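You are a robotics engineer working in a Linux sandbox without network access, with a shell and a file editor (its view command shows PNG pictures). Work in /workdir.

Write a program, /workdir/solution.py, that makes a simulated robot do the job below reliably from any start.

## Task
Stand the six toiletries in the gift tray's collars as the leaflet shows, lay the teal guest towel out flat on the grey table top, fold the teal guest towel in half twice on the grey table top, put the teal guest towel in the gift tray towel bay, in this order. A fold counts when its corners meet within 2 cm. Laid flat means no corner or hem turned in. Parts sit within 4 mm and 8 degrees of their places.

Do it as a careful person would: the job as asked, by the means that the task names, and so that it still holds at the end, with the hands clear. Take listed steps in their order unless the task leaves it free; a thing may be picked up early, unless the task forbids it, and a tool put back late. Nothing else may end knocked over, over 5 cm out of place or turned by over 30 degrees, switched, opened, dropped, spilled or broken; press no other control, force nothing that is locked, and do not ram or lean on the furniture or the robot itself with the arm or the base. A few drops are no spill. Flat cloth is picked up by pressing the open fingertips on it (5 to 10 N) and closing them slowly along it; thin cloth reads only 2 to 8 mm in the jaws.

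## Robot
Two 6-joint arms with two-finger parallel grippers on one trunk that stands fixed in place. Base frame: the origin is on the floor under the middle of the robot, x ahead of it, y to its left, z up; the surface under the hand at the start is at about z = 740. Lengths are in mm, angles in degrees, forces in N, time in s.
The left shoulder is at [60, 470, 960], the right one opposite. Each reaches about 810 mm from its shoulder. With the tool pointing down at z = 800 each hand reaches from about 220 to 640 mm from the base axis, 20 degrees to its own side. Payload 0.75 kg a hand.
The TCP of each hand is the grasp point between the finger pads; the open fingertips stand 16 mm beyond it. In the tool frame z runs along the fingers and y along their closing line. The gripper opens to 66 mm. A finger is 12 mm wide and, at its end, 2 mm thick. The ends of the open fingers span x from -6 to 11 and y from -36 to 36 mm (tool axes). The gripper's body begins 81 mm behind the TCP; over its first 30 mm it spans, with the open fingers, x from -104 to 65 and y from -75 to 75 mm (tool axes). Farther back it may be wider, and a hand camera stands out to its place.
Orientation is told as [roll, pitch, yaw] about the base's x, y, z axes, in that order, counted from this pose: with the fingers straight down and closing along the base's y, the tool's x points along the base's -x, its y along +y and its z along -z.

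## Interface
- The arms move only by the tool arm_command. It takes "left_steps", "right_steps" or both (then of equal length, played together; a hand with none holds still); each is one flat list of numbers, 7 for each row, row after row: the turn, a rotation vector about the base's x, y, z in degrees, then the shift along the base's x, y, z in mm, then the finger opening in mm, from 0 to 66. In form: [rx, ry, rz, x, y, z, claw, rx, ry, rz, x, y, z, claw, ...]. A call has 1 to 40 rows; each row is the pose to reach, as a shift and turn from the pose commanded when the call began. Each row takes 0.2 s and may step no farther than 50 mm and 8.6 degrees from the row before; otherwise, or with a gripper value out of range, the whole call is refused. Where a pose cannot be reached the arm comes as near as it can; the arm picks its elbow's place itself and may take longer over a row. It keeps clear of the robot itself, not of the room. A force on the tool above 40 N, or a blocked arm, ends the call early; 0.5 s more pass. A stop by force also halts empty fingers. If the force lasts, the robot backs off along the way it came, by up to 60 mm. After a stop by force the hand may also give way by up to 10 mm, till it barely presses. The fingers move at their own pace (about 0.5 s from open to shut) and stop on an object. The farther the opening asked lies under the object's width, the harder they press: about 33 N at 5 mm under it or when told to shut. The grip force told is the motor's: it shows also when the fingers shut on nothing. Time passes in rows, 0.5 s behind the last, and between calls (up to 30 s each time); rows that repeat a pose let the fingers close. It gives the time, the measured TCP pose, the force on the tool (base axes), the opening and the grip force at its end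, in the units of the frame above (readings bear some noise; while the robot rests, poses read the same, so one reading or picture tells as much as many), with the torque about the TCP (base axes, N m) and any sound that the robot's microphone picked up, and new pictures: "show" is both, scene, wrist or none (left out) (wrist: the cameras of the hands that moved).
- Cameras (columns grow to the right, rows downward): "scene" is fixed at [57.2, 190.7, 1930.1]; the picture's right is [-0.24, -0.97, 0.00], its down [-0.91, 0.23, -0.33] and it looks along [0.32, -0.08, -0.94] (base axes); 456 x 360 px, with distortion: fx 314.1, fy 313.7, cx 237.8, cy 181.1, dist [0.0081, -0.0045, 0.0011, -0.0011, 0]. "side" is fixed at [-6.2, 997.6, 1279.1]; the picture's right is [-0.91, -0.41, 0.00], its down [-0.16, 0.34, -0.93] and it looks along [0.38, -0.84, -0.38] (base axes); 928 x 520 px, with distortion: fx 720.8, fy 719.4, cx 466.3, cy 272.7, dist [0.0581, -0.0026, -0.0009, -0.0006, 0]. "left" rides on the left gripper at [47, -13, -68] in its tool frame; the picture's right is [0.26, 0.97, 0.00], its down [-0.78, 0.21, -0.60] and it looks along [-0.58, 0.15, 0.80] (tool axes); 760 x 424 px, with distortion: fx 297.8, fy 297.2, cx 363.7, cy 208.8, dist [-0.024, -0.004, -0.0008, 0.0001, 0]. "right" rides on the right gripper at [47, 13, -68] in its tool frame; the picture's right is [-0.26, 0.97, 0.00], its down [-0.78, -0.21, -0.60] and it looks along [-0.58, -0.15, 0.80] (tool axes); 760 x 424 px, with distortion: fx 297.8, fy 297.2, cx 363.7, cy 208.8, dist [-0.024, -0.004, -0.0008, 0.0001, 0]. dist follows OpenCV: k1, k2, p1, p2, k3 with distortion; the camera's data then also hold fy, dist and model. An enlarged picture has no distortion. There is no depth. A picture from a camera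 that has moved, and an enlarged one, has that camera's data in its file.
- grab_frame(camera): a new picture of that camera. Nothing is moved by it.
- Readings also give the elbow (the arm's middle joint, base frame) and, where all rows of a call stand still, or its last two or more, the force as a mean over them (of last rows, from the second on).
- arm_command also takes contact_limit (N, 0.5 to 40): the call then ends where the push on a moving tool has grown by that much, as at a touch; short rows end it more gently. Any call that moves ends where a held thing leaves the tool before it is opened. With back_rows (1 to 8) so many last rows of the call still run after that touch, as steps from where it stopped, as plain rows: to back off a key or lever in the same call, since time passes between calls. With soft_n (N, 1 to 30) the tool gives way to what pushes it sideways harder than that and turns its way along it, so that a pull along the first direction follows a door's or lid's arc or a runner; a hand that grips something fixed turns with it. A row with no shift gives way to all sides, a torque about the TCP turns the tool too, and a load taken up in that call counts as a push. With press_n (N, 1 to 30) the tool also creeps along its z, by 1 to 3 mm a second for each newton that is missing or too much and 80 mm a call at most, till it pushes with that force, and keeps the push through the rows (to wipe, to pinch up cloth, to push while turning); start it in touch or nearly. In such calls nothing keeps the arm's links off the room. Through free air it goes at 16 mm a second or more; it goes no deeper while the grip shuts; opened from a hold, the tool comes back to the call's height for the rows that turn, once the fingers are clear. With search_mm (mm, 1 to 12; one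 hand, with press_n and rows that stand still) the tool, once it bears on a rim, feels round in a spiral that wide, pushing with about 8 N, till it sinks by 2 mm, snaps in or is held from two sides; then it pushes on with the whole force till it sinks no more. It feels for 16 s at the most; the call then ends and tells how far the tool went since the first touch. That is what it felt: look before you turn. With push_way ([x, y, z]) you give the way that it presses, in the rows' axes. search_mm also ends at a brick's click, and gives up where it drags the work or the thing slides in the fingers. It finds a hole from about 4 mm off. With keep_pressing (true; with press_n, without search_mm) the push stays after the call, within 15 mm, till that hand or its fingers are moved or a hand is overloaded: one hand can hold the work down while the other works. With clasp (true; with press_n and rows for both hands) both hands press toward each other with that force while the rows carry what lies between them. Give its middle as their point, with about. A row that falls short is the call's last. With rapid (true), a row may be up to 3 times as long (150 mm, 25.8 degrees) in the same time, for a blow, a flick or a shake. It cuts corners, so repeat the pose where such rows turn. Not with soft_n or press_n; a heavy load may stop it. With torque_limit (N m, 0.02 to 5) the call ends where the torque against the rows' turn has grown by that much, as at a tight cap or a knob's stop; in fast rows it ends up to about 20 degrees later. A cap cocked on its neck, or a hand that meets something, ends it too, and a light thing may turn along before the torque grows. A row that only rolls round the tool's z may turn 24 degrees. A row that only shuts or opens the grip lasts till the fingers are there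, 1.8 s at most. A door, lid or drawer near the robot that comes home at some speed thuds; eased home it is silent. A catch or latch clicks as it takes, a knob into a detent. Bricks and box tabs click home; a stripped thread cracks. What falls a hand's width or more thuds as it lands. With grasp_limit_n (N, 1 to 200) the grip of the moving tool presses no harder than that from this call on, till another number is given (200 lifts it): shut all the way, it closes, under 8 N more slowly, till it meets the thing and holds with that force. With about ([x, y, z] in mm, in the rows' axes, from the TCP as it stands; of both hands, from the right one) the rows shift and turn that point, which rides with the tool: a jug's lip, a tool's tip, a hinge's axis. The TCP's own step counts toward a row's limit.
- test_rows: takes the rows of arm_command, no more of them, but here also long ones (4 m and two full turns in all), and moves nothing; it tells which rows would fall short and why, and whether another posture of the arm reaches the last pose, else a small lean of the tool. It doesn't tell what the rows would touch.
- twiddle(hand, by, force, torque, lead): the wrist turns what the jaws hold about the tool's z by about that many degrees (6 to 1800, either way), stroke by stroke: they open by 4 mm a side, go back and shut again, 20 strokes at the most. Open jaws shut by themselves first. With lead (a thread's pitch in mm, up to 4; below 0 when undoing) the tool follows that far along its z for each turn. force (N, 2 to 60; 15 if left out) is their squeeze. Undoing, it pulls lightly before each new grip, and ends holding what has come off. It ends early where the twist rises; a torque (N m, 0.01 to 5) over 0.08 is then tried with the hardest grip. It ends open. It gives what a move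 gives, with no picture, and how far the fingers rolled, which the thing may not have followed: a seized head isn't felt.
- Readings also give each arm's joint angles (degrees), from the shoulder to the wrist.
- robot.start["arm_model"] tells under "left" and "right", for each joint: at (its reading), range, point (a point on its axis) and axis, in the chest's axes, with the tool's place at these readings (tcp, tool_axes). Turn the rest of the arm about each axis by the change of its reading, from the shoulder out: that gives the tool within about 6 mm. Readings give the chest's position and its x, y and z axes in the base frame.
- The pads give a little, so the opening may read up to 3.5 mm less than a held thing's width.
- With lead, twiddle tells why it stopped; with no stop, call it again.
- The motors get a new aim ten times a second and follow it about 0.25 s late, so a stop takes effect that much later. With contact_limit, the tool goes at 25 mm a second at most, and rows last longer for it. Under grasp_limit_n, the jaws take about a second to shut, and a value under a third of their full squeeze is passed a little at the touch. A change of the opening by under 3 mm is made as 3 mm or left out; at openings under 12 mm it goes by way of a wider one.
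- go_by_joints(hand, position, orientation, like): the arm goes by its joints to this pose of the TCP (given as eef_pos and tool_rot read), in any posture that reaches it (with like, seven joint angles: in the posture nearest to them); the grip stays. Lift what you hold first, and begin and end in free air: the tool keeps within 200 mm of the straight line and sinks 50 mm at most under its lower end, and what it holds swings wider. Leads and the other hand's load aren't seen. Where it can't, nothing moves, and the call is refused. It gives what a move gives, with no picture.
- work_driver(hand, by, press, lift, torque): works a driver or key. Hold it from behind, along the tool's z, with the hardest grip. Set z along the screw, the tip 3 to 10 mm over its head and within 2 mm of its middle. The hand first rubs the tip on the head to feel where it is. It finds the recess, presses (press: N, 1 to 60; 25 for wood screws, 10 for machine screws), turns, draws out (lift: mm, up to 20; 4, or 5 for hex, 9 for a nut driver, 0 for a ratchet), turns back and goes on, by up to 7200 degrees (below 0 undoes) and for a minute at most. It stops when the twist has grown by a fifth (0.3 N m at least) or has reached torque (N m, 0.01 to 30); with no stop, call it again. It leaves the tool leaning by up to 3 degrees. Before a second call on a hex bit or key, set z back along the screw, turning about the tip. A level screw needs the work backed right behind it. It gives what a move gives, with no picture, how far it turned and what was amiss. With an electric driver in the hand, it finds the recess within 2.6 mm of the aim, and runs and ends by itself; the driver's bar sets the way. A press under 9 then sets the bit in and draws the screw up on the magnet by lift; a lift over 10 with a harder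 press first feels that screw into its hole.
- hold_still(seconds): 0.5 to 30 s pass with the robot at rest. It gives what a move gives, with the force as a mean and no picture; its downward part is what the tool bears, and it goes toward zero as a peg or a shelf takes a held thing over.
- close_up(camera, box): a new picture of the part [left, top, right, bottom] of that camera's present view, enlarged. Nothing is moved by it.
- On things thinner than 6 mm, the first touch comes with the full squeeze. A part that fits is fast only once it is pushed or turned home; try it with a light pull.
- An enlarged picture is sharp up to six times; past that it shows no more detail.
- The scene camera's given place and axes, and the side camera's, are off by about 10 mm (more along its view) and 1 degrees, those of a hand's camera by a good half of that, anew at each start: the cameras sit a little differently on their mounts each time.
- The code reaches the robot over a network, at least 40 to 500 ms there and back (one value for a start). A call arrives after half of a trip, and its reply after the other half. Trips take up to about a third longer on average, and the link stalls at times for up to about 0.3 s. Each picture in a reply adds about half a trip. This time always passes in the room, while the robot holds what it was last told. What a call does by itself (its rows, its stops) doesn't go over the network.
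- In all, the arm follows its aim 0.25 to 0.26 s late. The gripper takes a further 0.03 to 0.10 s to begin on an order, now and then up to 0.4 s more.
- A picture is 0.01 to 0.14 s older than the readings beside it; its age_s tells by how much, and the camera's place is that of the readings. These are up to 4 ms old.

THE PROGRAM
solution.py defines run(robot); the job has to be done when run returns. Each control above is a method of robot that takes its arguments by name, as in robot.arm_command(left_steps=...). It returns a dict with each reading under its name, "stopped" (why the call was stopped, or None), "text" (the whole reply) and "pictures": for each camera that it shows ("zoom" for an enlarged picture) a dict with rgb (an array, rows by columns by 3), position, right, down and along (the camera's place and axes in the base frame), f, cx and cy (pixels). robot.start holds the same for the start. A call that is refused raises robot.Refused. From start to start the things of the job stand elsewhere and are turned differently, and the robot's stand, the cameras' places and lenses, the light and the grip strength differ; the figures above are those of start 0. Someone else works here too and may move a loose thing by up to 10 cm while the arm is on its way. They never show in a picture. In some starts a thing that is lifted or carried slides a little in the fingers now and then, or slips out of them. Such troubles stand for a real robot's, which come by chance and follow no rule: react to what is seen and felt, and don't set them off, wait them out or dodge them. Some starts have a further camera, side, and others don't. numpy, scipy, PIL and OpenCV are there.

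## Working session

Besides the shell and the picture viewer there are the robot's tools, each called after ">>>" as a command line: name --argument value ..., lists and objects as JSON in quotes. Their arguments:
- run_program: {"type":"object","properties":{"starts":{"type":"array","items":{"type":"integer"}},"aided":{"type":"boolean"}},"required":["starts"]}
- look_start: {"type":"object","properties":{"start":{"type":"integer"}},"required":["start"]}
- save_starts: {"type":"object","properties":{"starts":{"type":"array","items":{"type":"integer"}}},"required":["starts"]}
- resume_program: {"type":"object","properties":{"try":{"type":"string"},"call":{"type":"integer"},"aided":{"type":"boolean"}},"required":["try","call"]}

Start 0 reads:
time: 0.0
left_eef_pos: [355.8, 678.1, 1011.3]
left_tool_rot: [-0.8, 1.3, 0.1]
left_ft_force: [0.2, -0.5, -0.2]
left_ft_torque: [0.03, 0.0, 0.01]
left_opening: 66.1
left_grip_force: 0.1
left_joint angles: [-35.1, 2.2, 0.0, 96.7, -0.1, 82.6, -35.0]
left_elbow: [118.1, 511.1, 1256.9]
right_eef_pos: [407.8, -261.6, 1043.5]
right_tool_rot: [-0.6, 1.0, 0.2]
right_ft_force: [0.1, 0.6, 0.5]
right_ft_torque: [-0.02, 0.01, 0.02]
right_opening: 66.1
right_grip_force: 0.0
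right_joint angles: [30.9, 9.8, 0.0, 80.7, 0.0, 90.8, 30.7]
right_elbow: [154.0, -414.0, 1246.1]
chest position: [0.2, -0.1, 960.1]
chest axes: [[1.0, 0.0, 0.0], [0.0, 1.0, 0.0], [0.0, 0.0, 1.0]]
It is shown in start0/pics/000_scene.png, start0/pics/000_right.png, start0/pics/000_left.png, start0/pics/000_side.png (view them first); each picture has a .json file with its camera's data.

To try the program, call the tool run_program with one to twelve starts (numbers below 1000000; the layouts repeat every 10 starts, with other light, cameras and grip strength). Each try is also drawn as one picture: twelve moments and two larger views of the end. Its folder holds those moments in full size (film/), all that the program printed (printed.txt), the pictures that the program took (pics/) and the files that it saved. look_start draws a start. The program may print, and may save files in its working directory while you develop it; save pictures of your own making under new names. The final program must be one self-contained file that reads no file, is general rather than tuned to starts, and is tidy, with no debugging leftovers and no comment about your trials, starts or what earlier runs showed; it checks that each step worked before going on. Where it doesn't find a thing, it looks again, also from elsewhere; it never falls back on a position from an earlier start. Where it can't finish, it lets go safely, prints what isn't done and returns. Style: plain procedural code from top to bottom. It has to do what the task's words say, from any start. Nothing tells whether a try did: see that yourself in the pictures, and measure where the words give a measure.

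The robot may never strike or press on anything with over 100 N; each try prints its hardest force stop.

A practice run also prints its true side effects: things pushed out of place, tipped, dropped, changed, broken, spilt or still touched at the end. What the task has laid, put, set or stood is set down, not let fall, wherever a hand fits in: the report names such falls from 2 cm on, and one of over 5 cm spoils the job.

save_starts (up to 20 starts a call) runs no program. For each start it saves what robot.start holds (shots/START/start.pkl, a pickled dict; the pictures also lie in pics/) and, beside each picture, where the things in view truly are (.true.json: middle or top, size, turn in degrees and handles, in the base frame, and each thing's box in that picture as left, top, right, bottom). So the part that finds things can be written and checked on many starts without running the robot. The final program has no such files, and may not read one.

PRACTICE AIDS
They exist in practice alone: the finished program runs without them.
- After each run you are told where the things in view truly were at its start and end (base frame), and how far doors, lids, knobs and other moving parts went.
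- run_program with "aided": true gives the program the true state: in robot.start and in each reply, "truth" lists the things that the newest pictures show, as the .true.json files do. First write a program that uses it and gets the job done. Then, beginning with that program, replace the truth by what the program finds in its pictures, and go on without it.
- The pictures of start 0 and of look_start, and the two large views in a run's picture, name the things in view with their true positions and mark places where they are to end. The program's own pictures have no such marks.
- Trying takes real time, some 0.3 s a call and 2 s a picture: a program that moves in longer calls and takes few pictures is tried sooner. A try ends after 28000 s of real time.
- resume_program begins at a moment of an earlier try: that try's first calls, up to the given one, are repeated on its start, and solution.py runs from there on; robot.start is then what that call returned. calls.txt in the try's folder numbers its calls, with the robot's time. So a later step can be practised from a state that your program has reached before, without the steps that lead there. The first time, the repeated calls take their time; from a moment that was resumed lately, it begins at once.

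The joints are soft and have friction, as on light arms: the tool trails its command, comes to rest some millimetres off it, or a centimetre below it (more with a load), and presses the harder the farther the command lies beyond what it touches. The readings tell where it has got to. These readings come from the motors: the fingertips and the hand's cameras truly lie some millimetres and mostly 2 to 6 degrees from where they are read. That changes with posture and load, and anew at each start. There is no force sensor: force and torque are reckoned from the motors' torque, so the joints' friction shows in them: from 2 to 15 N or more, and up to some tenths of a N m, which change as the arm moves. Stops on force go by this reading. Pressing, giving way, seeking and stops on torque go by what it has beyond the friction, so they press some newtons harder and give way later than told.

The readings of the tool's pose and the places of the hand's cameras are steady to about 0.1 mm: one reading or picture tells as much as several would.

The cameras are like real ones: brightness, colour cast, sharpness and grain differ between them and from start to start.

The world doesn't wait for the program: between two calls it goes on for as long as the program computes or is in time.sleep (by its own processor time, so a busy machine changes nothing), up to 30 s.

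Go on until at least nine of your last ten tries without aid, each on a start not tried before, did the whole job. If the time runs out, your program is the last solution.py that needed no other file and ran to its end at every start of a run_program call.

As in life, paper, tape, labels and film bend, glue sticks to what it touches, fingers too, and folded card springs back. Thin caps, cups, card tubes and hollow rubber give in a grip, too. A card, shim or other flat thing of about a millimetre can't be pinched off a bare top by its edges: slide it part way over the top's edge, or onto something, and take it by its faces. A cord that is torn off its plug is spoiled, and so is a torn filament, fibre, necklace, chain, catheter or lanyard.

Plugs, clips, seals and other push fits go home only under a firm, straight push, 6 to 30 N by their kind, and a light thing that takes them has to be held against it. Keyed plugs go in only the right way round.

```bash
cd /workdir; ls -laR . | head -50; for f in start0/pics/*.json; do echo $f; cat $f; echo; done; nproc; free -g; python3 -c "import cv2, scipy, numpy; print(cv2.__version__, scipy.__version__, numpy.__version__)"
```

```text
.:
total 16
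drwxr-xr-x  4 agent agent 4096 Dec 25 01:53 .
drwxr-xr-x 22 root  root  4096 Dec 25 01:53 ..
drwxr-xr-x  2 agent agent 4096 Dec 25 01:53 pics
drwxr-xr-x  3 agent agent 4096 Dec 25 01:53 start0

./pics:
total 8
drwxr-xr-x 2 agent agent 4096 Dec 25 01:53 .
drwxr-xr-x 4 agent agent 4096 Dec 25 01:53 ..

./start0:
total 12
drwxr-xr-x 3 agent agent 4096 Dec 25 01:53 .
drwxr-xr-x 4 agent agent 4096 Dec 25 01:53 ..
drwxr-xr-x 2 agent agent 4096 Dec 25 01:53 pics

./start0/pics:
total 1552
drwxr-xr-x 2 agent agent   4096 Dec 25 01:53 .
drwxr-xr-x 3 agent agent   4096 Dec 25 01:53 ..
-rw-r--r-- 1 agent agent    273 Jan  1  1970 000_left.json
-rw-r--r-- 1 agent agent 353738 Jan  1  1970 000_left.png
-rw-r--r-- 1 agent agent    277 Jan  1  1970 000_right.json
-rw-r--r-- 1 agent agent 395016 Jan  1  1970 000_right.png
-rw-r--r-- 1 agent agent    275 Jan  1  1970 000_scene.json
-rw-r--r-- 1 agent agent 255547 Jan  1  1970 000_scene.png
-rw-r--r-- 1 agent agent    275 Jan  1  1970 000_side.json
-rw-r--r-- 1 agent agent 549214 Jan  1  1970 000_side.png
start0/pics/000_left.json
{"position": [309.9, 666.4, 1080.1], "right": [-0.258, 0.9661, -0.008], "down": [0.7885, 0.2153, 0.5761], "along": [0.5583, 0.1423, -0.8173], "f": 297.8, "cx": 363.7, "cy": 208.8, "fy": 297.2, "dist": [-0.024, -0.004, -0.0008, 0.0001, 0], "model": "radial", "age_s": 0.038}
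start0/pics/000_right.json
{"position": [361.4, -249.2, 1111.5], "right": [0.2536, 0.9672, -0.0147], "down": [0.7865, -0.1973, 0.5852], "along": [0.5631, -0.1599, -0.8107], "f": 297.8, "cx": 363.7, "cy": 208.8, "fy": 297.2, "dist": [-0.024, -0.004, -0.0008, 0.0001, 0], "model": "radial", "age_s": 0.023}
start0/pics/000_scene.json
{"position": [57.2, 190.7, 1930.1], "right": [-0.2411, -0.9705, 0.0], "down": [-0.9148, 0.2273, -0.3338], "along": [0.3239, -0.0805, -0.9427], "f": 314.1, "cx": 237.8, "cy": 181.1, "fy": 313.7, "dist": [0.0081, -0.0045, 0.0011, -0.0011, 0], "model": "radial", "age_s": 0.046}
start0/pics/000_side.json
{"position": [-6.2, 997.6, 1279.1], "right": [-0.9102, -0.4142, 0.0], "down": [-0.156, 0.3429, -0.9263], "along": [0.3837, -0.8431, -0.3767], "f": 720.8, "cx": 466.3, "cy": 272.7, "fy": 719.4, "dist": [0.0581, -0.0026, -0.0009, -0.0006, 0], "model": "radial", "age_s": 0.039}
2
               total        used        free      shared  buff/cache   available
Mem:               3           0           3           0           0           3
Swap:              0           0           0
4.12.0 1.16.1 2.3.5
```

View /workdir/start0/pics/000_scene.png

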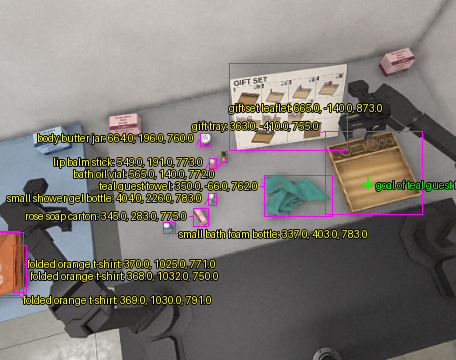

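View /workdir/start0/pics/000_right.png

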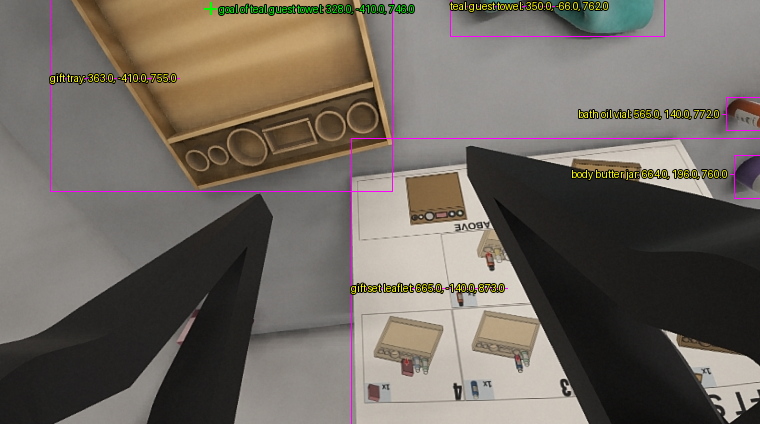

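View /workdir/start0/pics/000_left.png

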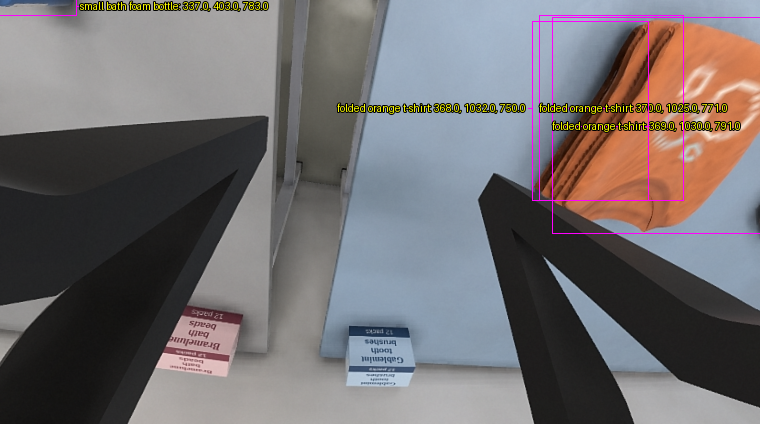

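View /workdir/start0/pics/000_side.png

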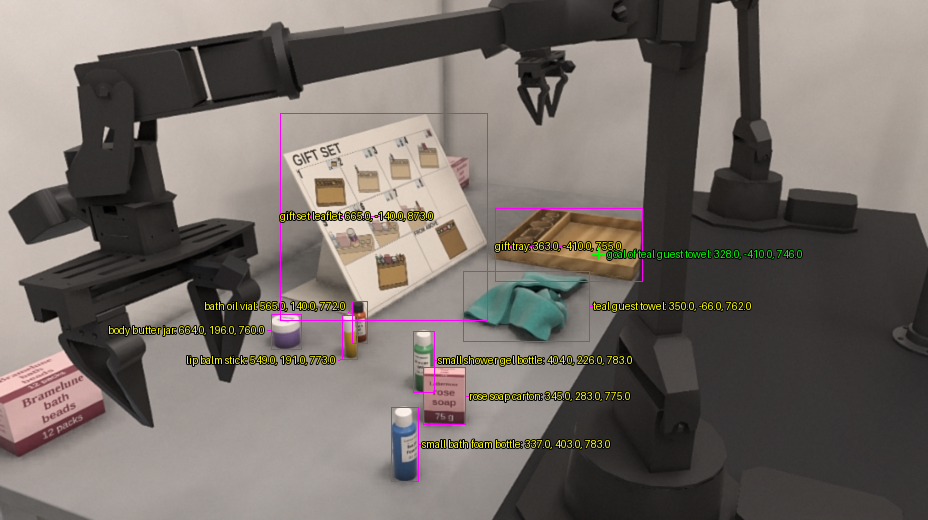

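>>> save_starts --starts '[0,1,2,3,4,5,6,7,8,9,10,11,12,13,14,15,16,17,18,19]'

```text
shots/0: start.pkl, pics/000_scene.true.json, pics/000_right.true.json, pics/000_left.true.json, pics/000_side.true.json
shots/1: start.pkl, pics/000_scene.true.json, pics/000_right.true.json, pics/000_left.true.json, pics/000_side.true.json
shots/2: start.pkl, pics/000_scene.true.json, pics/000_right.true.json, pics/000_left.true.json, pics/000_side.true.json
shots/3: start.pkl, pics/000_scene.true.json, pics/000_right.true.json, pics/000_left.true.json, pics/000_side.true.json
shots/4: start.pkl, pics/000_scene.true.json, pics/000_right.true.json, pics/000_left.true.json, pics/000_side.true.json
shots/5: start.pkl, pics/000_scene.true.json, pics/000_right.true.json, pics/000_left.true.json, pics/000_side.true.json
shots/6: start.pkl, pics/000_scene.true.json, pics/000_right.true.json, pics/000_left.true.json, pics/000_side.true.json
shots/7: start.pkl, pics/000_scene.true.json, pics/000_right.true.json, pics/000_left.true.json, pics/000_side.true.json
shots/8: start.pkl, pics/000_scene.true.json, pics/000_right.true.json, pics/000_left.true.json, pics/000_side.true.json
shots/9: start.pkl, pics/000_scene.true.json, pics/000_right.true.json, pics/000_left.true.json, pics/000_side.true.json
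shots/10: start.pkl, pics/000_scene.true.json, pics/000_right.true.json, pics/000_left.true.json, pics/000_side.true.json
shots/11: start.pkl, pics/000_scene.true.json, pics/000_right.true.json, pics/000_left.true.json, pics/000_side.true.json
shots/12: start.pkl, pics/000_scene.true.json, pics/000_right.true.json, pics/000_left.true.json, pics/000_side.true.json
shots/13: start.pkl, pics/000_scene.true.json, pics/000_right.true.json, pics/000_left.true.json, pics/000_side.true.json
shots/14: start.pkl, pics/000_scene.true.json, pics/000_right.true.json, pics/000_left.true.json, pics/000_side.true.json
shots/15: start.pkl, pics/000_scene.true.json, pics/000_right.true.json, pics/000_left.true.json, pics/000_side.true.json
shots/16: start.pkl, pics/000_scene.true.json, pics/000_right.true.json, pics/000_left.true.json, pics/000_side.true.json
shots/17: start.pkl, pics/000_scene.true.json, pics/000_right.true.json, pics/000_left.true.json, pics/000_side.true.json
shots/18: start.pkl, pics/000_scene.true.json, pics/000_right.true.json, pics/000_left.true.json, pics/000_side.true.json
shots/19: start.pkl, pics/000_scene.true.json, pics/000_right.true.json, pics/000_left.true.json, pics/000_side.true.json
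```

>>> look_start --start 1

```text
time: 0.0
left_eef_pos: [310.6, 169.1, 1091.1]
left_tool_rot: [0.9, 0.9, -0.3]
left_ft_force: [0.0, 0.3, -0.7]
left_ft_torque: [0.01, 0.02, -0.01]
left_opening: 66.0
left_grip_force: 0.1
left_joint angles: [50.2, 7.6, 0.0, 74.4, 0.1, 99.2, 49.9]
left_elbow: [123.0, 393.9, 1249.1]
right_eef_pos: [274.6, -88.0, 1073.2]
right_tool_rot: [-1.1, 0.6, 0.3]
right_ft_force: [0.0, 1.3, 1.0]
right_ft_torque: [0.02, 0.01, -0.04]
right_opening: 66.0
right_grip_force: 0.1
right_joint angles: [60.6, 17.2, 0.0, 64.3, 0.0, 99.7, 60.3]
right_elbow: [131.0, -343.0, 1229.0]
chest position: [-0.0, 0.1, 960.1]
chest axes: [[1.0, 0.0, 0.0], [0.0, 1.0, 0.0], [0.0, 0.0, 1.0]]
pictures: runs/002_start1/pics/000_scene.png, runs/002_start1/pics/000_right.png, runs/002_start1/pics/000_left.png, runs/002_start1/pics/000_side.png
```

```bash
cd /workdir; ls shots/0 shots/0/pics; cat shots/0/pics/000_scene.true.json; echo; python3 -c "
import pickle
s=pickle.load(open('shots/0/start.pkl','rb'))
for k,v in s.items():
    if k=='pictures':
        for c,p in v.items(): print(c,{a:(b if a!='rgb' else b.shape) for a,b in p.items()})
    else: print(k,':',v)
"
```

```text
shots/0:
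pics
start.pkl

shots/0/pics:
000_left.json
000_left.png
000_left.true.json
000_right.json
000_right.png
000_right.true.json
000_scene.json
000_scene.png
000_scene.true.json
000_side.json
000_side.png
000_side.true.json
{"time_s": 0.0, "things": [{"name": "small shower gel bottle", "centre": [404.0, 226.0, 783.0], "size": [28.0, 28.0, 86.0], "yaw": 6.0, "tilt": 0, "foot_top_z": [740.0, 826.0], "box": [208, 193, 216, 205]}, {"name": "small bath foam bottle", "centre": [337.0, 403.0, 783.0], "size": [28.0, 28.0, 86.0], "yaw": -108.0, "tilt": 0, "foot_top_z": [740.0, 826.0], "box": [163, 222, 175, 233]}, {"name": "rose soap carton", "centre": [345.0, 283.0, 775.0], "size": [52.0, 24.0, 70.0], "yaw": -160.0, "tilt": 0, "foot_top_z": [740.0, 810.0], "box": [193, 208, 208, 226]}, {"name": "body butter jar", "centre": [664.0, 196.0, 760.0], "size": [42.0, 42.0, 41.0], "yaw": 5.0, "tilt": 0, "foot_top_z": [740.0, 781.0], "box": [200, 133, 211, 146]}, {"name": "lip balm stick", "centre": [549.0, 191.0, 773.0], "size": [18.0, 18.0, 66.0], "yaw": -90.0, "tilt": 0, "foot_top_z": [740.0, 806.0], "box": [209, 158, 216, 168]}, {"name": "bath oil vial", "centre": [565.0, 140.0, 772.0], "size": [22.0, 22.0, 64.0], "yaw": -149.0, "tilt": 0, "foot_top_z": [740.0, 804.0], "box": [221, 151, 227, 162]}, {"name": "teal guest towel", "centre": [350.0, -66.0, 762.0], "corners": [[292.0, -217.0, 749.0], [304.0, -212.0, 743.0], [446.0, 4.0, 743.0], [312.0, 41.0, 758.0]], "top_z": 799.0, "own_corners": [[333.0, 12.0, 743.0], [299.0, -99.0, 747.0], [292.0, -217.0, 749.0], [383.0, 17.0, 746.0]], "lies_open": 0.25, "box": [264, 175, 332, 216]}, {"name": "grey table top", "top": [528.0, -100.0, 740.0], "size": [1380.0, 700.0], "yaw": 90.0}, {"name": "gift tray towel bay", "top": [328.0, -410.0, 746.0],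 "size": [264.0, 194.0], "yaw": 90.0}, {"name": "gift tray", "centre": [363.0, -410.0, 755.0], "size": [280.0, 280.0, 30.0], "yaw": -90.0, "tilt": 0, "foot_top_z": [740.0, 770.0], "box": [325, 131, 422, 214]}, {"name": "gift set leaflet", "centre": [665.0, -140.0, 873.0], "size": [420.0, 193.0, 265.0], "yaw": -96.0, "tilt": 0, "foot_top_z": [740.0, 1005.0], "box": [229, 63, 347, 150]}, {"name": "folded orange t-shirt", "centre": [369.0, 1030.0, 791.0], "size": [189.0, 229.0, 21.0], "yaw": -90.0, "tilt": 0, "foot_top_z": [779.0, 804.0], "box": [-1, 231, 19, 295]}, {"name": "folded orange t-shirt", "centre": [370.0, 1025.0, 771.0], "size": [189.0, 229.0, 21.0], "yaw": -89.0, "tilt": 0, "foot_top_z": [758.0, 783.0], "box": [-1, 232, 23, 297]}, {"name": "folded orange t-shirt", "centre": [368.0, 1032.0, 750.0], "size": [189.0, 229.0, 21.0], "yaw": -91.0, "tilt": 0, "foot_top_z": [740.0, 761.0], "box": [13, 245, 26, 292]}]}
stopped : None
text : time: 0.0
left_eef_pos: [355.8, 678.1, 1011.3]
left_tool_rot: [-0.8, 1.3, 0.1]
left_ft_force: [0.2, -0.5, -0.2]
left_ft_torque: [0.03, 0.0, 0.01]
left_opening: 66.1
left_grip_force: 0.1
left_joint angles: [-35.1, 2.2, 0.0, 96.7, -0.1, 82.6, -35.0]
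left_elbow: [118.1, 511.1, 1256.9]
right_eef_pos: [407.8, -261.6, 1043.5]
right_tool_rot: [-0.6, 1.0, 0.2]
right_ft_force: [0.1, 0.6, 0.5]
right_ft_torque: [-0.02, 0.01, 0.02]
right_opening: 66.1
right_grip_force: 0.0
right_joint angles: [30.9, 9.8, 0.0, 80.7, 0.0, 90.8, 30.7]
right_elbow: [154.0, -414.0, 1246.1]
chest position: [0.2, -0.1, 960.1]
chest axes: [[1.0, 0.0, 0.0], [0.0, 1.0, 0.0], [0.0, 0.0, 1.0]]
time : 0.0
left_eef_pos : [355.8, 678.1, 1011.3]
left_tool_rot : [-0.8, 1.3, 0.1]
left_ft_force : [0.2, -0.5, -0.2]
left_ft_torque : [0.03, 0.0, 0.01]
left_opening : 66.1
left_grip_force : 0.1
left_joint angles : [-35.1, 2.2, 0.0, 96.7, -0.1, 82.6, -35.0]
left_elbow : [118.1, 511.1, 1256.9]
right_eef_pos : [407.8, -261.6, 1043.5]
right_tool_rot : [-0.6, 1.0, 0.2]
right_ft_force : [0.1, 0.6, 0.5]
right_ft_torque : [-0.02, 0.01, 0.02]
right_opening : 66.1
right_grip_force : 0.0
right_joint angles : [30.9, 9.8, 0.0, 80.7, 0.0, 90.8, 30.7]
right_elbow : [154.0, -414.0, 1246.1]
chest position : [0.2, -0.1, 960.1]
chest axes : [[1.0, 0.0, 0.0], [0.0, 1.0, 0.0], [0.0, 0.0, 1.0]]
scene {'position': array([  57.2,  190.7, 1930.1]), 'right': array([-0.2411, -0.9705,  0.    ]), 'down': array([-0.9148,  0.2273, -0.3338]), 'along': array([ 0.3239, -0.0805, -0.9427]), 'f': 314.1, 'cx': 237.8, 'cy': 181.1, 'fy': 313.7, 'dist': array([ 0.0081, -0.0045,  0.0011, -0.0011,  0.    ]), 'model': 'radial', 'age_s': 0.046, 'rgb': (360, 456, 3)}
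right {'position': array([ 361.4, -249.2, 1111.5]), 'right': array([ 0.2536,  0.9672, -0.0147]), 'down': array([ 0.7865, -0.1973,  0.5852]), 'along': array([ 0.5631, -0.1599, -0.8107]), 'f': 297.8, 'cx': 363.7, 'cy': 208.8, 'fy': 297.2, 'dist': array([-0.024 , -0.004 , -0.0008,  0.0001,  0.    ]), 'model': 'radial', 'age_s': 0.023, 'rgb': (424, 760, 3)}
left {'position': array([ 309.9,  666.4, 1080.1]), 'right': array([-0.258 ,  0.9661, -0.008 ]), 'down': array([0.7885, 0.2153, 0.5761]), 'along': array([ 0.5583,  0.1423, -0.8173]), 'f': 297.8, 'cx': 363.7, 'cy': 208.8, 'fy': 297.2, 'dist': array([-0.024 , -0.004 , -0.0008,  0.0001,  0.    ]), 'model': 'radial', 'age_s': 0.038, 'rgb': (424, 760, 3)}
side {'position': array([  -6.2,  997.6, 1279.1]), 'right': array([-0.9102, -0.4142,  0.    ]), 'down': array([-0.156 ,  0.3429, -0.9263]), 'along': array([ 0.3837, -0.8431, -0.3767]), 'f': 720.8, 'cx': 466.3, 'cy': 272.7, 'fy': 719.4, 'dist': array([ 0.0581, -0.0026, -0.0009, -0.0006,  0.    ]), 'model': 'radial', 'age_s': 0.039, 'rgb': (520, 928, 3)}
arm_model : {'left': {'at': [-35.08, 2.2, 0.0, 96.75, -0.11, 82.65, -34.96], 'range': [[-175.0, 175.0], [-104.0, 70.0], [0.0, 0.0], [2.0, 178.0], [-175.0, 175.0], [-105.0, 126.0], [-175.0, 175.0]], 'point': [[60.0, 470.0, -48.1], [60.0, 470.0, 0.0], [60.0, 470.0, 0.0], [118.1, 510.8, 297.5], [279.8, 624.3, 266.4], [360.6, 681.1, 250.9], [358.1, 679.6, 146.2]], 'axis': [[0.0, 0.0, -1.0], [-0.5747, 0.8184, 0.0], [0.0, 0.0, 0.0], [-0.5747, 0.8184, 0.0], [-0.8084, -0.5677, 0.1555], [-0.5745, 0.8185, 0.0019], [0.0238, 0.0144, 0.9996]], 'slides': [False, False, False, False, False, False, False], 'tcp': [355.9, 678.2, 51.2], 'tool_axes': [[-0.9997, -0.0025, 0.0231], [-0.0028, 0.9999, -0.0143], [-0.023, -0.0144, -0.9996]]}, 'right': {'at':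 [30.91, 9.79, 0.0, 80.65, 0.02, 90.79, 30.69], 'range': [[-175.0, 175.0], [-104.0, 70.0], [0.0, 0.0], [2.0, 178.0], [-175.0, 175.0], [-105.0, 126.0], [-175.0, 175.0]], 'point': [[60.0, -470.0, -48.0], [60.0, -470.0, 0.0], [60.0, -470.0, 0.0], [154.1, -413.7, 285.5], [325.7, -310.9, 284.0], [411.5, -259.6, 283.2], [409.5, -260.7, 178.5]], 'axis': [[0.0, 0.0, 1.0], [-0.5137, 0.858, 0.0], [0.0, 0.0, 0.0], [-0.5137, 0.858, 0.0], [0.858, 0.5137, -0.0077], [-0.5137, 0.858, 0.0004], [-0.0187, -0.0107, -0.9998]], 'slides': [False, False, False, False, False, False, False], 'tcp': [407.8, -261.7, 83.5], 'tool_axes': [[-0.9998, -0.003, 0.018], [-0.0032, 0.9999, -0.0107], [-0.0179, -0.0107, -0.9998]]}}
```

```bash
cd /workdir; mkdir -p v; python3 -c "
import cv2,numpy as np
for a in (0,10):
  ims=[cv2.imread(f'shots/{i}/pics/000_scene.png') for i in range(a,a+10)]
  print([i.shape for i in ims])
  ims=[cv2.resize(i,(456,360)) for i in ims]+[np.zeros((360,456,3),np.uint8)]*2
  cv2.imwrite(f'v/scenes{a}.png',np.vstack([np.hstack(ims[r*4:r*4+4]) for r in range(3)]))
"
```

```text
[(360, 456, 3), (360, 456, 3), (360, 456, 3), (360, 456, 3), (360, 456, 3), (360, 456, 3), (360, 456, 3), (360, 456, 3), (360, 456, 3), (360, 456, 3)]
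[(360, 456, 3), (360, 456, 3), (360, 456, 3), (360, 456, 3), (360, 456, 3), (360, 456, 3), (360, 456, 3), (360, 456, 3), (360, 456, 3), (360, 456, 3)]
```

View /workdir/v/scenes0.png

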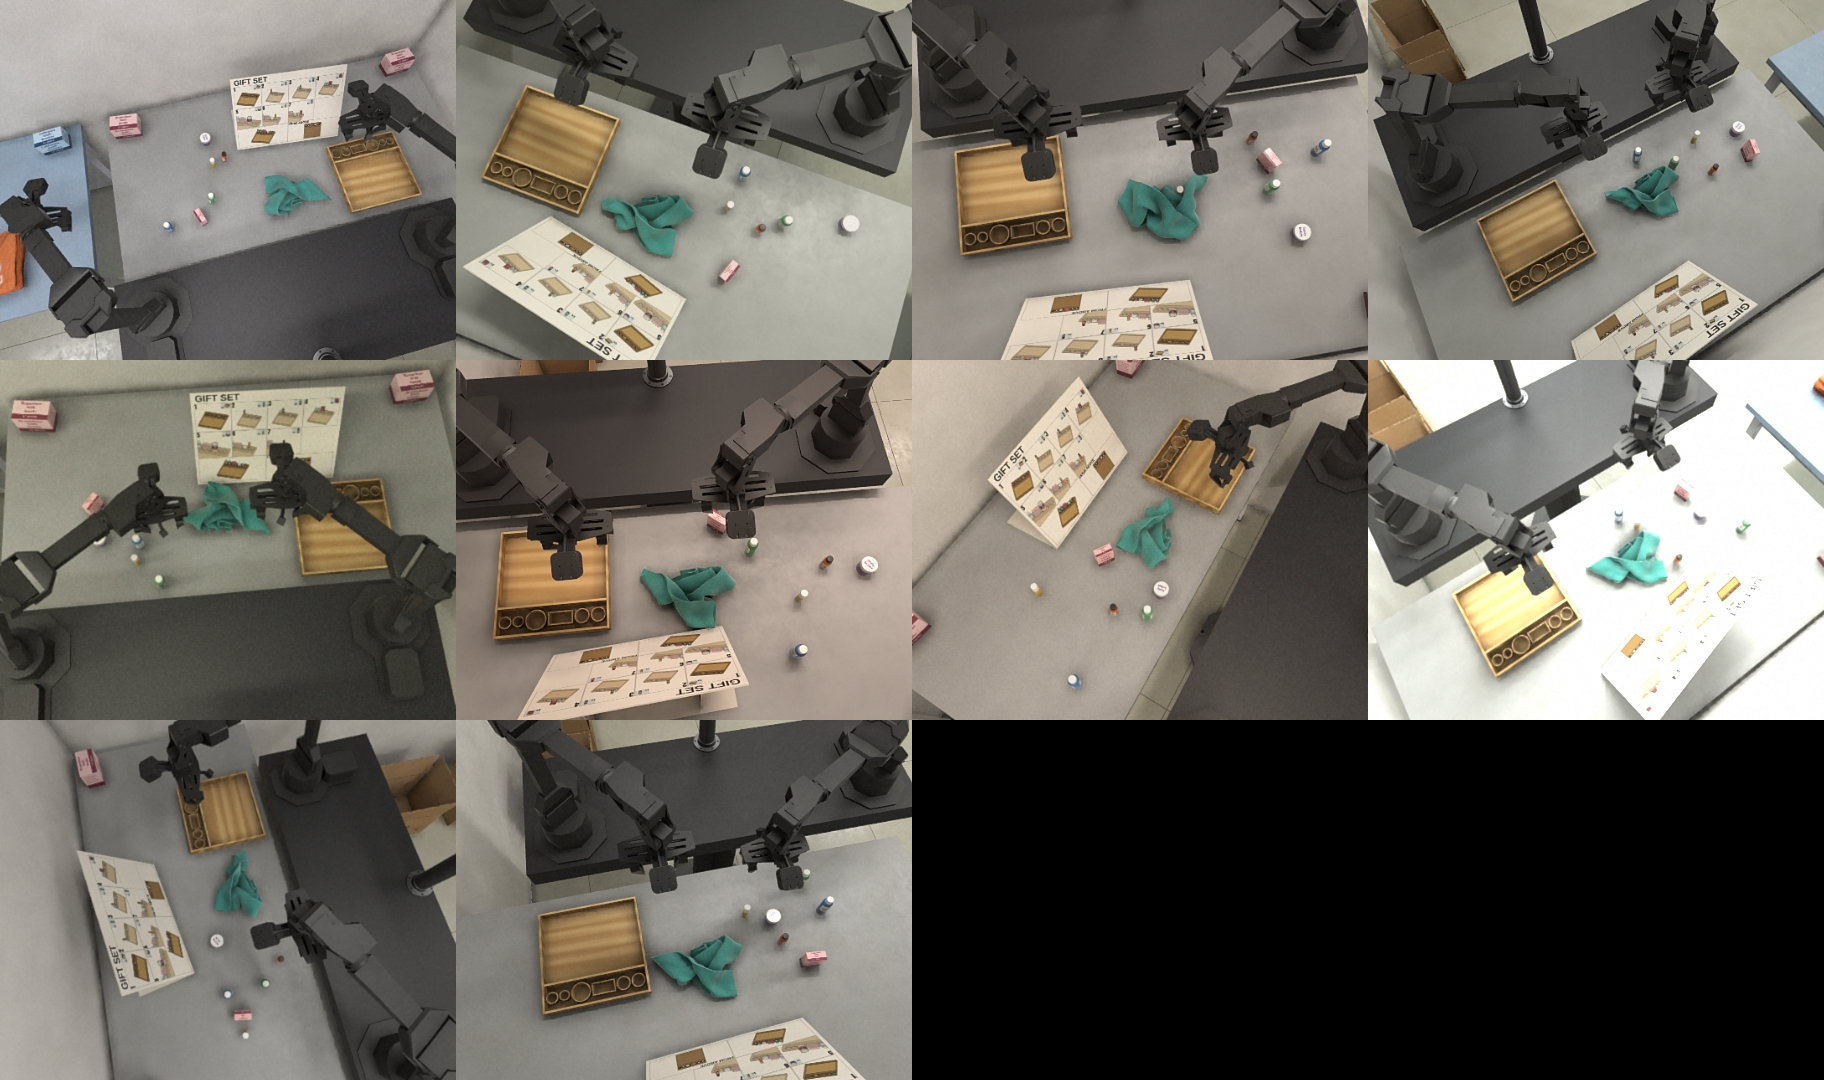

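View /workdir/v/scenes10.png

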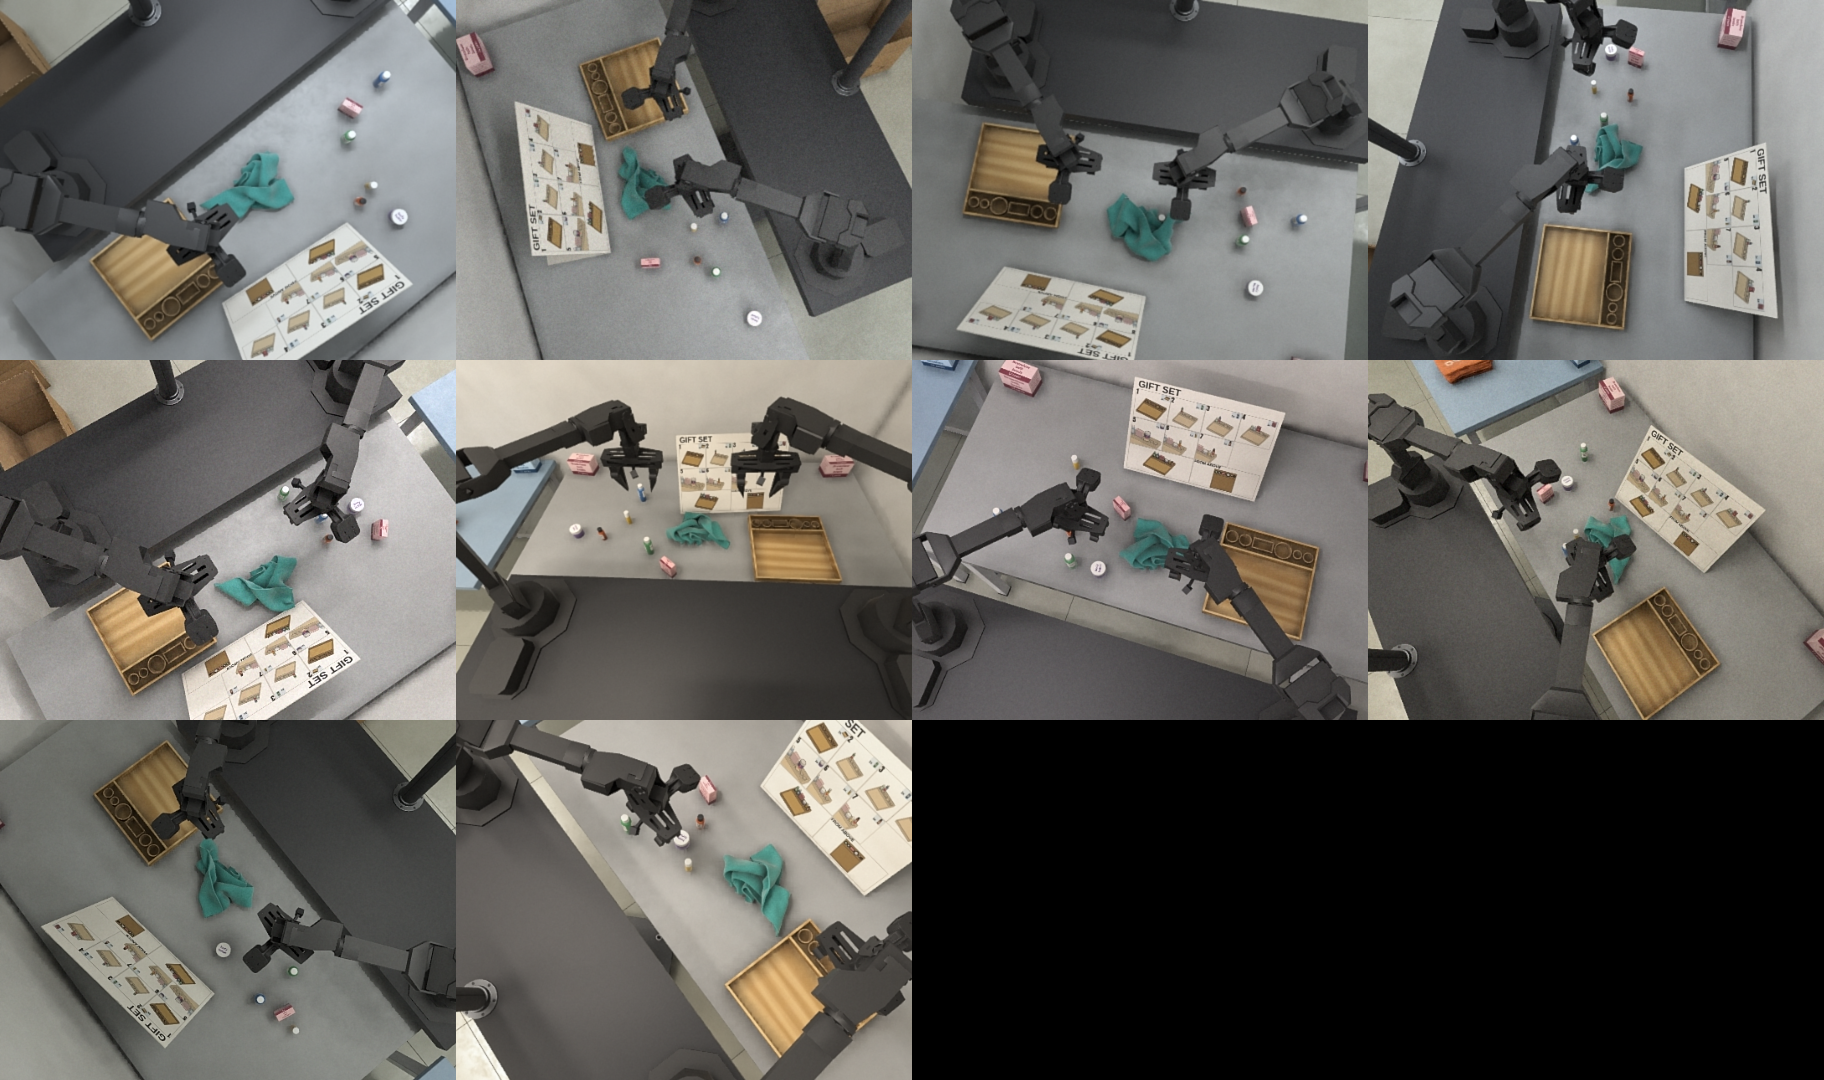

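```bash
cd /workdir; python3 -c "
import json,pickle,glob
for i in range(20):
    T={}
    for f in glob.glob(f'shots/{i}/pics/*.true.json'):
        for t in json.load(open(f))['things']: T[t['name']]=t
    s=pickle.load(open(f'shots/{i}/start.pkl','rb'))
    print('==',i,list(s['pictures']),s['left_eef_pos'],s['right_eef_pos'], s['pictures']['scene']['position'], s['pictures']['side']['position'] if 'side' in s['pictures'] else None)
    if i>=11: continue
    for n,t in T.items():
        if 'shirt' in n: continue
        if 'towel' in n and 'corners' in t: print('  ',n,t['centre'],t['own_corners'],t['top_z'],t['lies_open'])
        else: print('  ',n,[int(a) for a in t.get('centre',t.get('top'))],[int(a) for a in t.get('size')],t.get('yaw'))
"
```

```text
== 0 ['scene', 'right', 'left', 'side'] [355.8, 678.1, 1011.3] [407.8, -261.6, 1043.5] [  57.2  190.7 1930.1] [  -6.2  997.6 1279.1]
   small shower gel bottle [404, 226, 783] [28, 28, 86] 6.0
   small bath foam bottle [337, 403, 783] [28, 28, 86] -108.0
   rose soap carton [345, 283, 775] [52, 24, 70] -160.0
   body butter jar [664, 196, 760] [42, 42, 41] 5.0
   lip balm stick [549, 191, 773] [18, 18, 66] -90.0
   bath oil vial [565, 140, 772] [22, 22, 64] -149.0
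   teal guest towel [350.0, -66.0, 762.0] [[333.0, 12.0, 743.0], [299.0, -99.0, 747.0], [292.0, -217.0, 749.0], [383.0, 17.0, 746.0]] 799.0 0.25
   grey table top [528, -100, 740] [1380, 700] 90.0
   gift tray towel bay [328, -410, 746] [264, 194] 90.0
   gift tray [363, -410, 755] [280, 280, 30] -90.0
   gift set leaflet [665, -140, 873] [420, 193, 265] -96.0
== 1 ['scene', 'right', 'left', 'side'] [310.6, 169.1, 1091.1] [274.6, -88.0, 1073.2] [ 571.8  193.  1854. ] [  14.4  910.3 1257.7]
   small shower gel bottle [383, 390, 783] [28, 28, 86] 75.0
   small bath foam bottle [301, 250, 783] [28, 28, 86] -65.0
   rose soap carton [551, 297, 775] [52, 24, 70] 161.0
   body butter jar [328, 551, 760] [42, 42, 41] -42.0
   lip balm stick [395, 243, 773] [18, 18, 66] -49.0
   bath oil vial [421, 338, 772] [22, 22, 64] -77.0
   teal guest towel [494.0, 59.0, 763.0] [[453.0, 135.0, 743.0], [442.0, 30.0, 743.0], [499.0, -85.0, 743.0], [501.0, 133.0, 751.0]] 807.0 0.22
   grey table top [578, 50, 740] [1380, 700] 90.0
   gift tray towel bay [378, -260, 746] [264, 194] 90.0
   gift tray [413, -260, 755] [280, 280, 30] -90.0
== 2 ['scene', 'right', 'left', 'side'] [348.4, 52.2, 960.8] [344.7, -237.4, 1076.6] [ 638.7  -95.8 1834. ] [ 217.1  874.1 1108. ]
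   small shower gel bottle [459, 267, 783] [28, 28, 86] -23.0
   small bath foam bottle [376, 422, 783] [28, 28, 86] -178.0
   rose soap carton [388, 277, 775] [52, 24, 70] 26.0
   body butter jar [587, 319, 760] [42, 42, 41] -4.0
   lip balm stick [432, 26, 773] [18, 18, 66] 161.0
   bath oil vial [316, 249, 772] [22, 22, 64] -89.0
   teal guest towel [466.0, -22.0, 765.0] [[398.0, 113.0, 743.0], [397.0, -35.0, 744.0], [368.0, -99.0, 743.0], [525.0, 56.0, 766.0]] 815.0 0.25
   grey table top [528, -100, 740] [1380, 700] 90.0
   gift tray towel bay [328, -410, 746] [264, 194] 90.0
   gift tray [363, -410, 755] [280, 280, 30] -90.0
== 3 ['scene', 'right', 'left', 'side'] [305.7, 178.6, 1066.4] [274.5, -90.2, 1056.2] [ 649.2 -215.1 1782.2] [ -13.1  857.1 1133.1]
   small shower gel bottle [376, 194, 783] [28, 28, 86] -1.0
   small bath foam bottle [289, 106, 783] [28, 28, 86] 83.0
   rose soap carton [463, 451, 775] [52, 24, 70] -19.0
   body butter jar [371, 474, 760] [42, 42, 41] -73.0
   lip balm stick [327, 321, 773] [18, 18, 66] -27.0
   bath oil vial [456, 303, 772] [22, 22, 64] -76.0
   teal guest towel [413.0, 78.0, 764.0] [[409.0, 170.0, 743.0], [353.0, 70.0, 743.0], [336.0, -48.0, 745.0], [441.0, 131.0, 785.0]] 815.0 0.23
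   grey table top [528, 0, 740] [1380, 700] 90.0
   gift tray towel bay [328, -310, 746] [264, 194] 90.0
   gift tray [363, -310, 755] [280, 280, 30] -90.0
== 4 ['scene', 'right', 'left', 'side'] [337.0, 105.4, 982.4] [305.1, -180.1, 1091.3] [ -81.7  -36.2 2162.5] [ 603.   755.1 1120.6]
   small shower gel bottle [235, 135, 783] [28, 28, 86] 0.0
   small bath foam bottle [358, 194, 783] [28, 28, 86] -62.0
   rose soap carton [485, 322, 775] [52, 24, 70] -39.0
   body butter jar [384, 310, 760] [42, 42, 41] 85.0
   lip balm stick [307, 203, 773] [18, 18, 66] -31.0
   bath oil vial [424, 175, 772] [22, 22, 64] 145.0
   teal guest towel [437.0, -62.0, 763.0] [[453.0, 15.0, 743.0], [384.0, -62.0, 743.0], [354.0, -191.0, 746.0], [492.0, 0.0, 776.0]] 807.0 0.23
   grey table top [528, -100, 740] [1380, 700] 90.0
   gift tray towel bay [328, -410, 746] [264, 194] 90.0
   gift set leaflet [630, -201, 873] [420, 193, 265] -92.0
   gift tray [363, -410, 755] [280, 280, 30] -90.0
== 5 ['scene', 'right', 'left', 'side'] [330.5, 124.8, 1036.3] [372.8, -186.6, 1008.8] [ 695.1   11.3 1810.8] [-780.3 1125.7 1608.9]
   small shower gel bottle [331, 207, 783] [28, 28, 86] -180.0
   small bath foam bottle [604, 280, 783] [28, 28, 86] 174.0
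   rose soap carton [248, 127, 775] [52, 24, 70] -129.0
   body butter jar [405, 505, 760] [42, 42, 41] 37.0
   lip balm stick [470, 314, 773] [18, 18, 66] -5.0
   bath oil vial [387, 397, 772] [22, 22, 64] -114.0
   teal guest towel [426.0, 37.0, 763.0] [[430.0, 118.0, 743.0], [364.0, 31.0, 743.0], [350.0, -80.0, 743.0], [460.0, 94.0, 767.0]] 809.0 0.24
   grey table top [528, 0, 740] [1380, 700] 90.0
   gift tray towel bay [328, -310, 746] [264, 194] 90.0
   gift tray [363, -310, 755] [280, 280, 30] -90.0
   gift set leaflet [632, -94, 873] [420, 193, 265] -86.0
== 6 ['scene', 'right', 'left', 'side'] [319.2, 724.4, 1044.9] [326.1, -135.5, 1001.6] [ 172.8  502.5 1888.3] [  93.9 1144.4 1084.3]
   small shower gel bottle [350, 229, 783] [28, 28, 86] -61.0
   small bath foam bottle [420, 474, 783] [28, 28, 86] -28.0
   rose soap carton [550, 139, 775] [52, 24, 70] -123.0
   body butter jar [353, 147, 760] [42, 42, 41] 10.0
   lip balm stick [657, 324, 773] [18, 18, 66] -133.0
   bath oil vial [437, 264, 772] [22, 22, 64] 11.0
   teal guest towel [467.0, 1.0, 763.0] [[428.0, 80.0, 743.0], [416.0, -29.0, 743.0], [480.0, -146.0, 744.0], [485.0, 84.0, 751.0]] 806.0 0.22
   grey table top [628, 0, 740] [1380, 700] 90.0
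   gift tray towel bay [428, -310, 746] [264, 194] 90.0
   gift tray [463, -310, 755] [280, 280, 30] -90.0
== 7 ['scene', 'right', 'left', 'side'] [329.8, 127.7, 1009.5] [409.0, -246.5, 1021.0] [ 711.8 -230.9 1765.7] [  69.6 -144.8 1765.7]
   small shower gel bottle [601, 364, 783] [28, 28, 86] 160.0
   small bath foam bottle [347, 56, 783] [28, 28, 86] -140.0
   rose soap carton [392, 288, 775] [52, 24, 70] -168.0
   body butter jar [484, 290, 760] [42, 42, 41] -180.0
   lip balm stick [403, 89, 773] [18, 18, 66] -122.0
   bath oil vial [569, 123, 772] [22, 22, 64] -107.0
   teal guest towel [491.0, 12.0, 763.0] [[491.0, 92.0, 743.0], [435.0, 4.0, 743.0], [422.0, -125.0, 748.0], [542.0, 89.0, 748.0]] 804.0 0.23
   grey table top [578, -50, 740] [1380, 700] 90.0
   gift tray towel bay [378, -360, 746] [264, 194] 90.0
   gift tray [413, -360, 755] [280, 280, 30] -90.0
   gift set leaflet [747, -27, 873] [420, 193, 265] -77.0
== 8 ['scene', 'right', 'left', 'side'] [279.1, 76.8, 1079.8] [443.3, -375.8, 1036.5] [ 438.9  163.2 1797.7] [-366.8  418.1 1123.7]
   small shower gel bottle [365, 186, 783] [28, 28, 86] 171.0
   small bath foam bottle [486, 189, 783] [28, 28, 86] 138.0
   rose soap carton [456, 260, 775] [52, 24, 70] -11.0
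   body butter jar [483, 16, 760] [42, 42, 41] 115.0
   lip balm stick [462, 317, 773] [18, 18, 66] 52.0
   bath oil vial [294, 125, 772] [22, 22, 64] 94.0
   teal guest towel [362.0, -147.0, 764.0] [[359.0, -67.0, 743.0], [306.0, -154.0, 743.0], [308.0, -286.0, 743.0], [415.0, -75.0, 753.0]] 812.0 0.23
   grey table top [528, -150, 740] [1380, 700] 90.0
   gift tray towel bay [328, -460, 746] [264, 194] 90.0
   gift tray [363, -460, 755] [280, 280, 30] -90.0
   gift set leaflet [708, -93, 873] [420, 193, 265] -81.0
== 9 ['scene', 'right', 'left', 'side'] [351.7, 20.6, 959.4] [340.9, -241.5, 1037.1] [ 742.7 -249.  1758. ] [-439.8 1688.7 1617.2]
   small shower gel bottle [323, 174, 783] [28, 28, 86] -100.0
   small bath foam bottle [418, 210, 783] [28, 28, 86] 65.0
   rose soap carton [560, 125, 775] [52, 24, 70] 84.0
   body butter jar [418, 56, 760] [42, 42, 41] 114.0
   lip balm stick [387, -16, 773] [18, 18, 66] 167.0
   bath oil vial [488, 65, 772] [22, 22, 64] 117.0
   teal guest towel [510.0, -163.0, 763.0] [[491.0, -81.0, 743.0], [454.0, -178.0, 743.0], [457.0, -306.0, 749.0], [539.0, -93.0, 750.0]] 807.0 0.23
   grey table top [578, -150, 740] [1380, 700] 90.0
   gift tray towel bay [378, -460, 746] [264, 194] 90.0
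   gift tray [413, -460, 755] [280, 280, 30] -90.0
== 10 ['scene', 'right', 'left', 'side'] [354.6, 677.3, 952.6] [357.1, -216.5, 1044.9] [ 367.4 -124.7 1970.5] [ 104.5 1081.4 1119.1]
   small shower gel bottle [404, 226, 783] [28, 28, 86] 6.0
   small bath foam bottle [337, 403, 783] [28, 28, 86] -108.0
   rose soap carton [345, 283, 775] [52, 24, 70] -160.0
   body butter jar [664, 196, 760] [42, 42, 41] 5.0
   lip balm stick [549, 191, 773] [18, 18, 66] -90.0
   bath oil vial [565, 141, 772] [22, 22, 64] -149.0
   teal guest towel [350.0, -66.0, 762.0] [[333.0, 12.0, 743.0], [299.0, -98.0, 747.0], [292.0, -217.0, 749.0], [383.0, 17.0, 746.0]] 799.0 0.25
   grey table top [528, -100, 740] [1380, 700] 90.0
   gift tray towel bay [328, -410, 746] [264, 194] 90.0
   gift tray [363, -410, 755] [280, 280, 30] -90.0
   gift set leaflet [665, -139, 873] [420, 193, 265] -96.0
== 11 ['scene', 'right', 'left', 'side'] [369.7, 193.6, 1029.5] [343.0, -77.8, 960.9] [ 459.6  427.2 2181.3] [  26.2  918.9 1248.6]
== 12 ['scene', 'right', 'left', 'side'] [347.0, 61.8, 961.1] [359.4, -213.0, 999.1] [ 598.2   -2.4 2203.1] [ 118.   857.9 1081.6]
== 13 ['scene', 'right', 'left', 'side'] [346.9, 233.2, 1065.9] [338.2, -98.8, 1019.1] [ 447.8 -277.8 1802.5] [ -90.6  769.5 1261.1]
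== 14 ['scene', 'right', 'left', 'side'] [338.7, 100.3, 1005.9] [346.6, -233.7, 1090.4] [ 411.1 -167.1 1844.3] [-221.9  546.2 1408. ]
== 15 ['scene', 'right', 'left', 'side'] [369.4, 195.3, 1030.6] [327.0, -132.7, 1057.6] [-125.8    2.3 1483.8] [ 445.9  989.1 1059.3]
== 16 ['scene', 'right', 'left', 'side'] [376.7, 179.8, 1006.2] [330.9, -121.7, 1032.6] [  20.3 -103.6 2153.5] [  82.1  893.5 1133.3]
== 17 ['scene', 'right', 'left', 'side'] [276.6, 86.6, 1078.8] [330.1, -124.4, 1012.0] [ 262.7 -308.  1787.5] [ 641.6  752.2 1286.6]
== 18 ['scene', 'right', 'left', 'side'] [343.4, 80.9, 1002.6] [329.3, -258.1, 1035.4] [ 466.7   72.7 2178.1] [-354.   427.4 1142.5]
== 19 ['scene', 'right', 'left', 'side'] [349.1, 49.5, 960.1] [422.6, -414.6, 1084.0] [ 210.3 -295.1 1805.4] [ 750.   980.6 1258.5]
```

```bash
cd /workdir; cat > solution.py <<'EOF'
import numpy as np, time, pickle, os
from PIL import Image
def run(robot):
    print(os.getcwd(), dir(robot))
    s=robot.start
    for t in s.get('truth',[]): print(t)
    r=robot.close_up(camera='side', box=[280,110,490,320]); print(r['text']); print({k:v for k,v in r['pictures']['zoom'].items() if k!='rgb'}, r['pictures']['zoom']['rgb'].shape)
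    r=robot.close_up(camera='right', box=[350,140,760,424]); print(r['text']); print({k:v for k,v in r['pictures']['zoom'].items() if k!='rgb'}, r['pictures']['zoom']['rgb'].shape)
    r=robot.close_up(camera='scene', box=[250,160,345,230]); print(r['text']); print({k:v for k,v in r['pictures']['zoom'].items() if k!='rgb'}, r['pictures']['zoom']['rgb'].shape)
    r=robot.close_up(camera='scene', box=[0,0,456,360]); print(r['text']); print({k:v for k,v in r['pictures']['zoom'].items() if k!='rgb'}, r['pictures']['zoom']['rgb'].shape)
    r=robot.close_up(camera='right', box=[170,90,400,200]); print(r['text']); print({k:v for k,v in r['pictures']['zoom'].items() if k!='rgb'}, r['pictures']['zoom']['rgb'].shape)
    r=robot.close_up(camera='right', box=[395,160,485,235]); print(r['text']); print({k:v for k,v in r['pictures']['zoom'].items() if k!='rgb'}, r['pictures']['zoom']['rgb'].shape)
    r=robot.close_up(camera='side', box=[360,240,430,300]); print(r['text'])
    # look at the leaflet head on
    rows=[]
    for i in range(1,21):
        a=i/20
        rows+=[0,-75*a,0,20*a,130*a,0*a,66]
    r=robot.arm_command(right_steps=rows,show='both'); print(r['text']); print(r.keys())
    for t in r.get('truth',[]): print(t)
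    r=robot.close_up(camera='right', box=[150,0,650,300]); print(r['text'])
EOF
```

```text
(no output)
```

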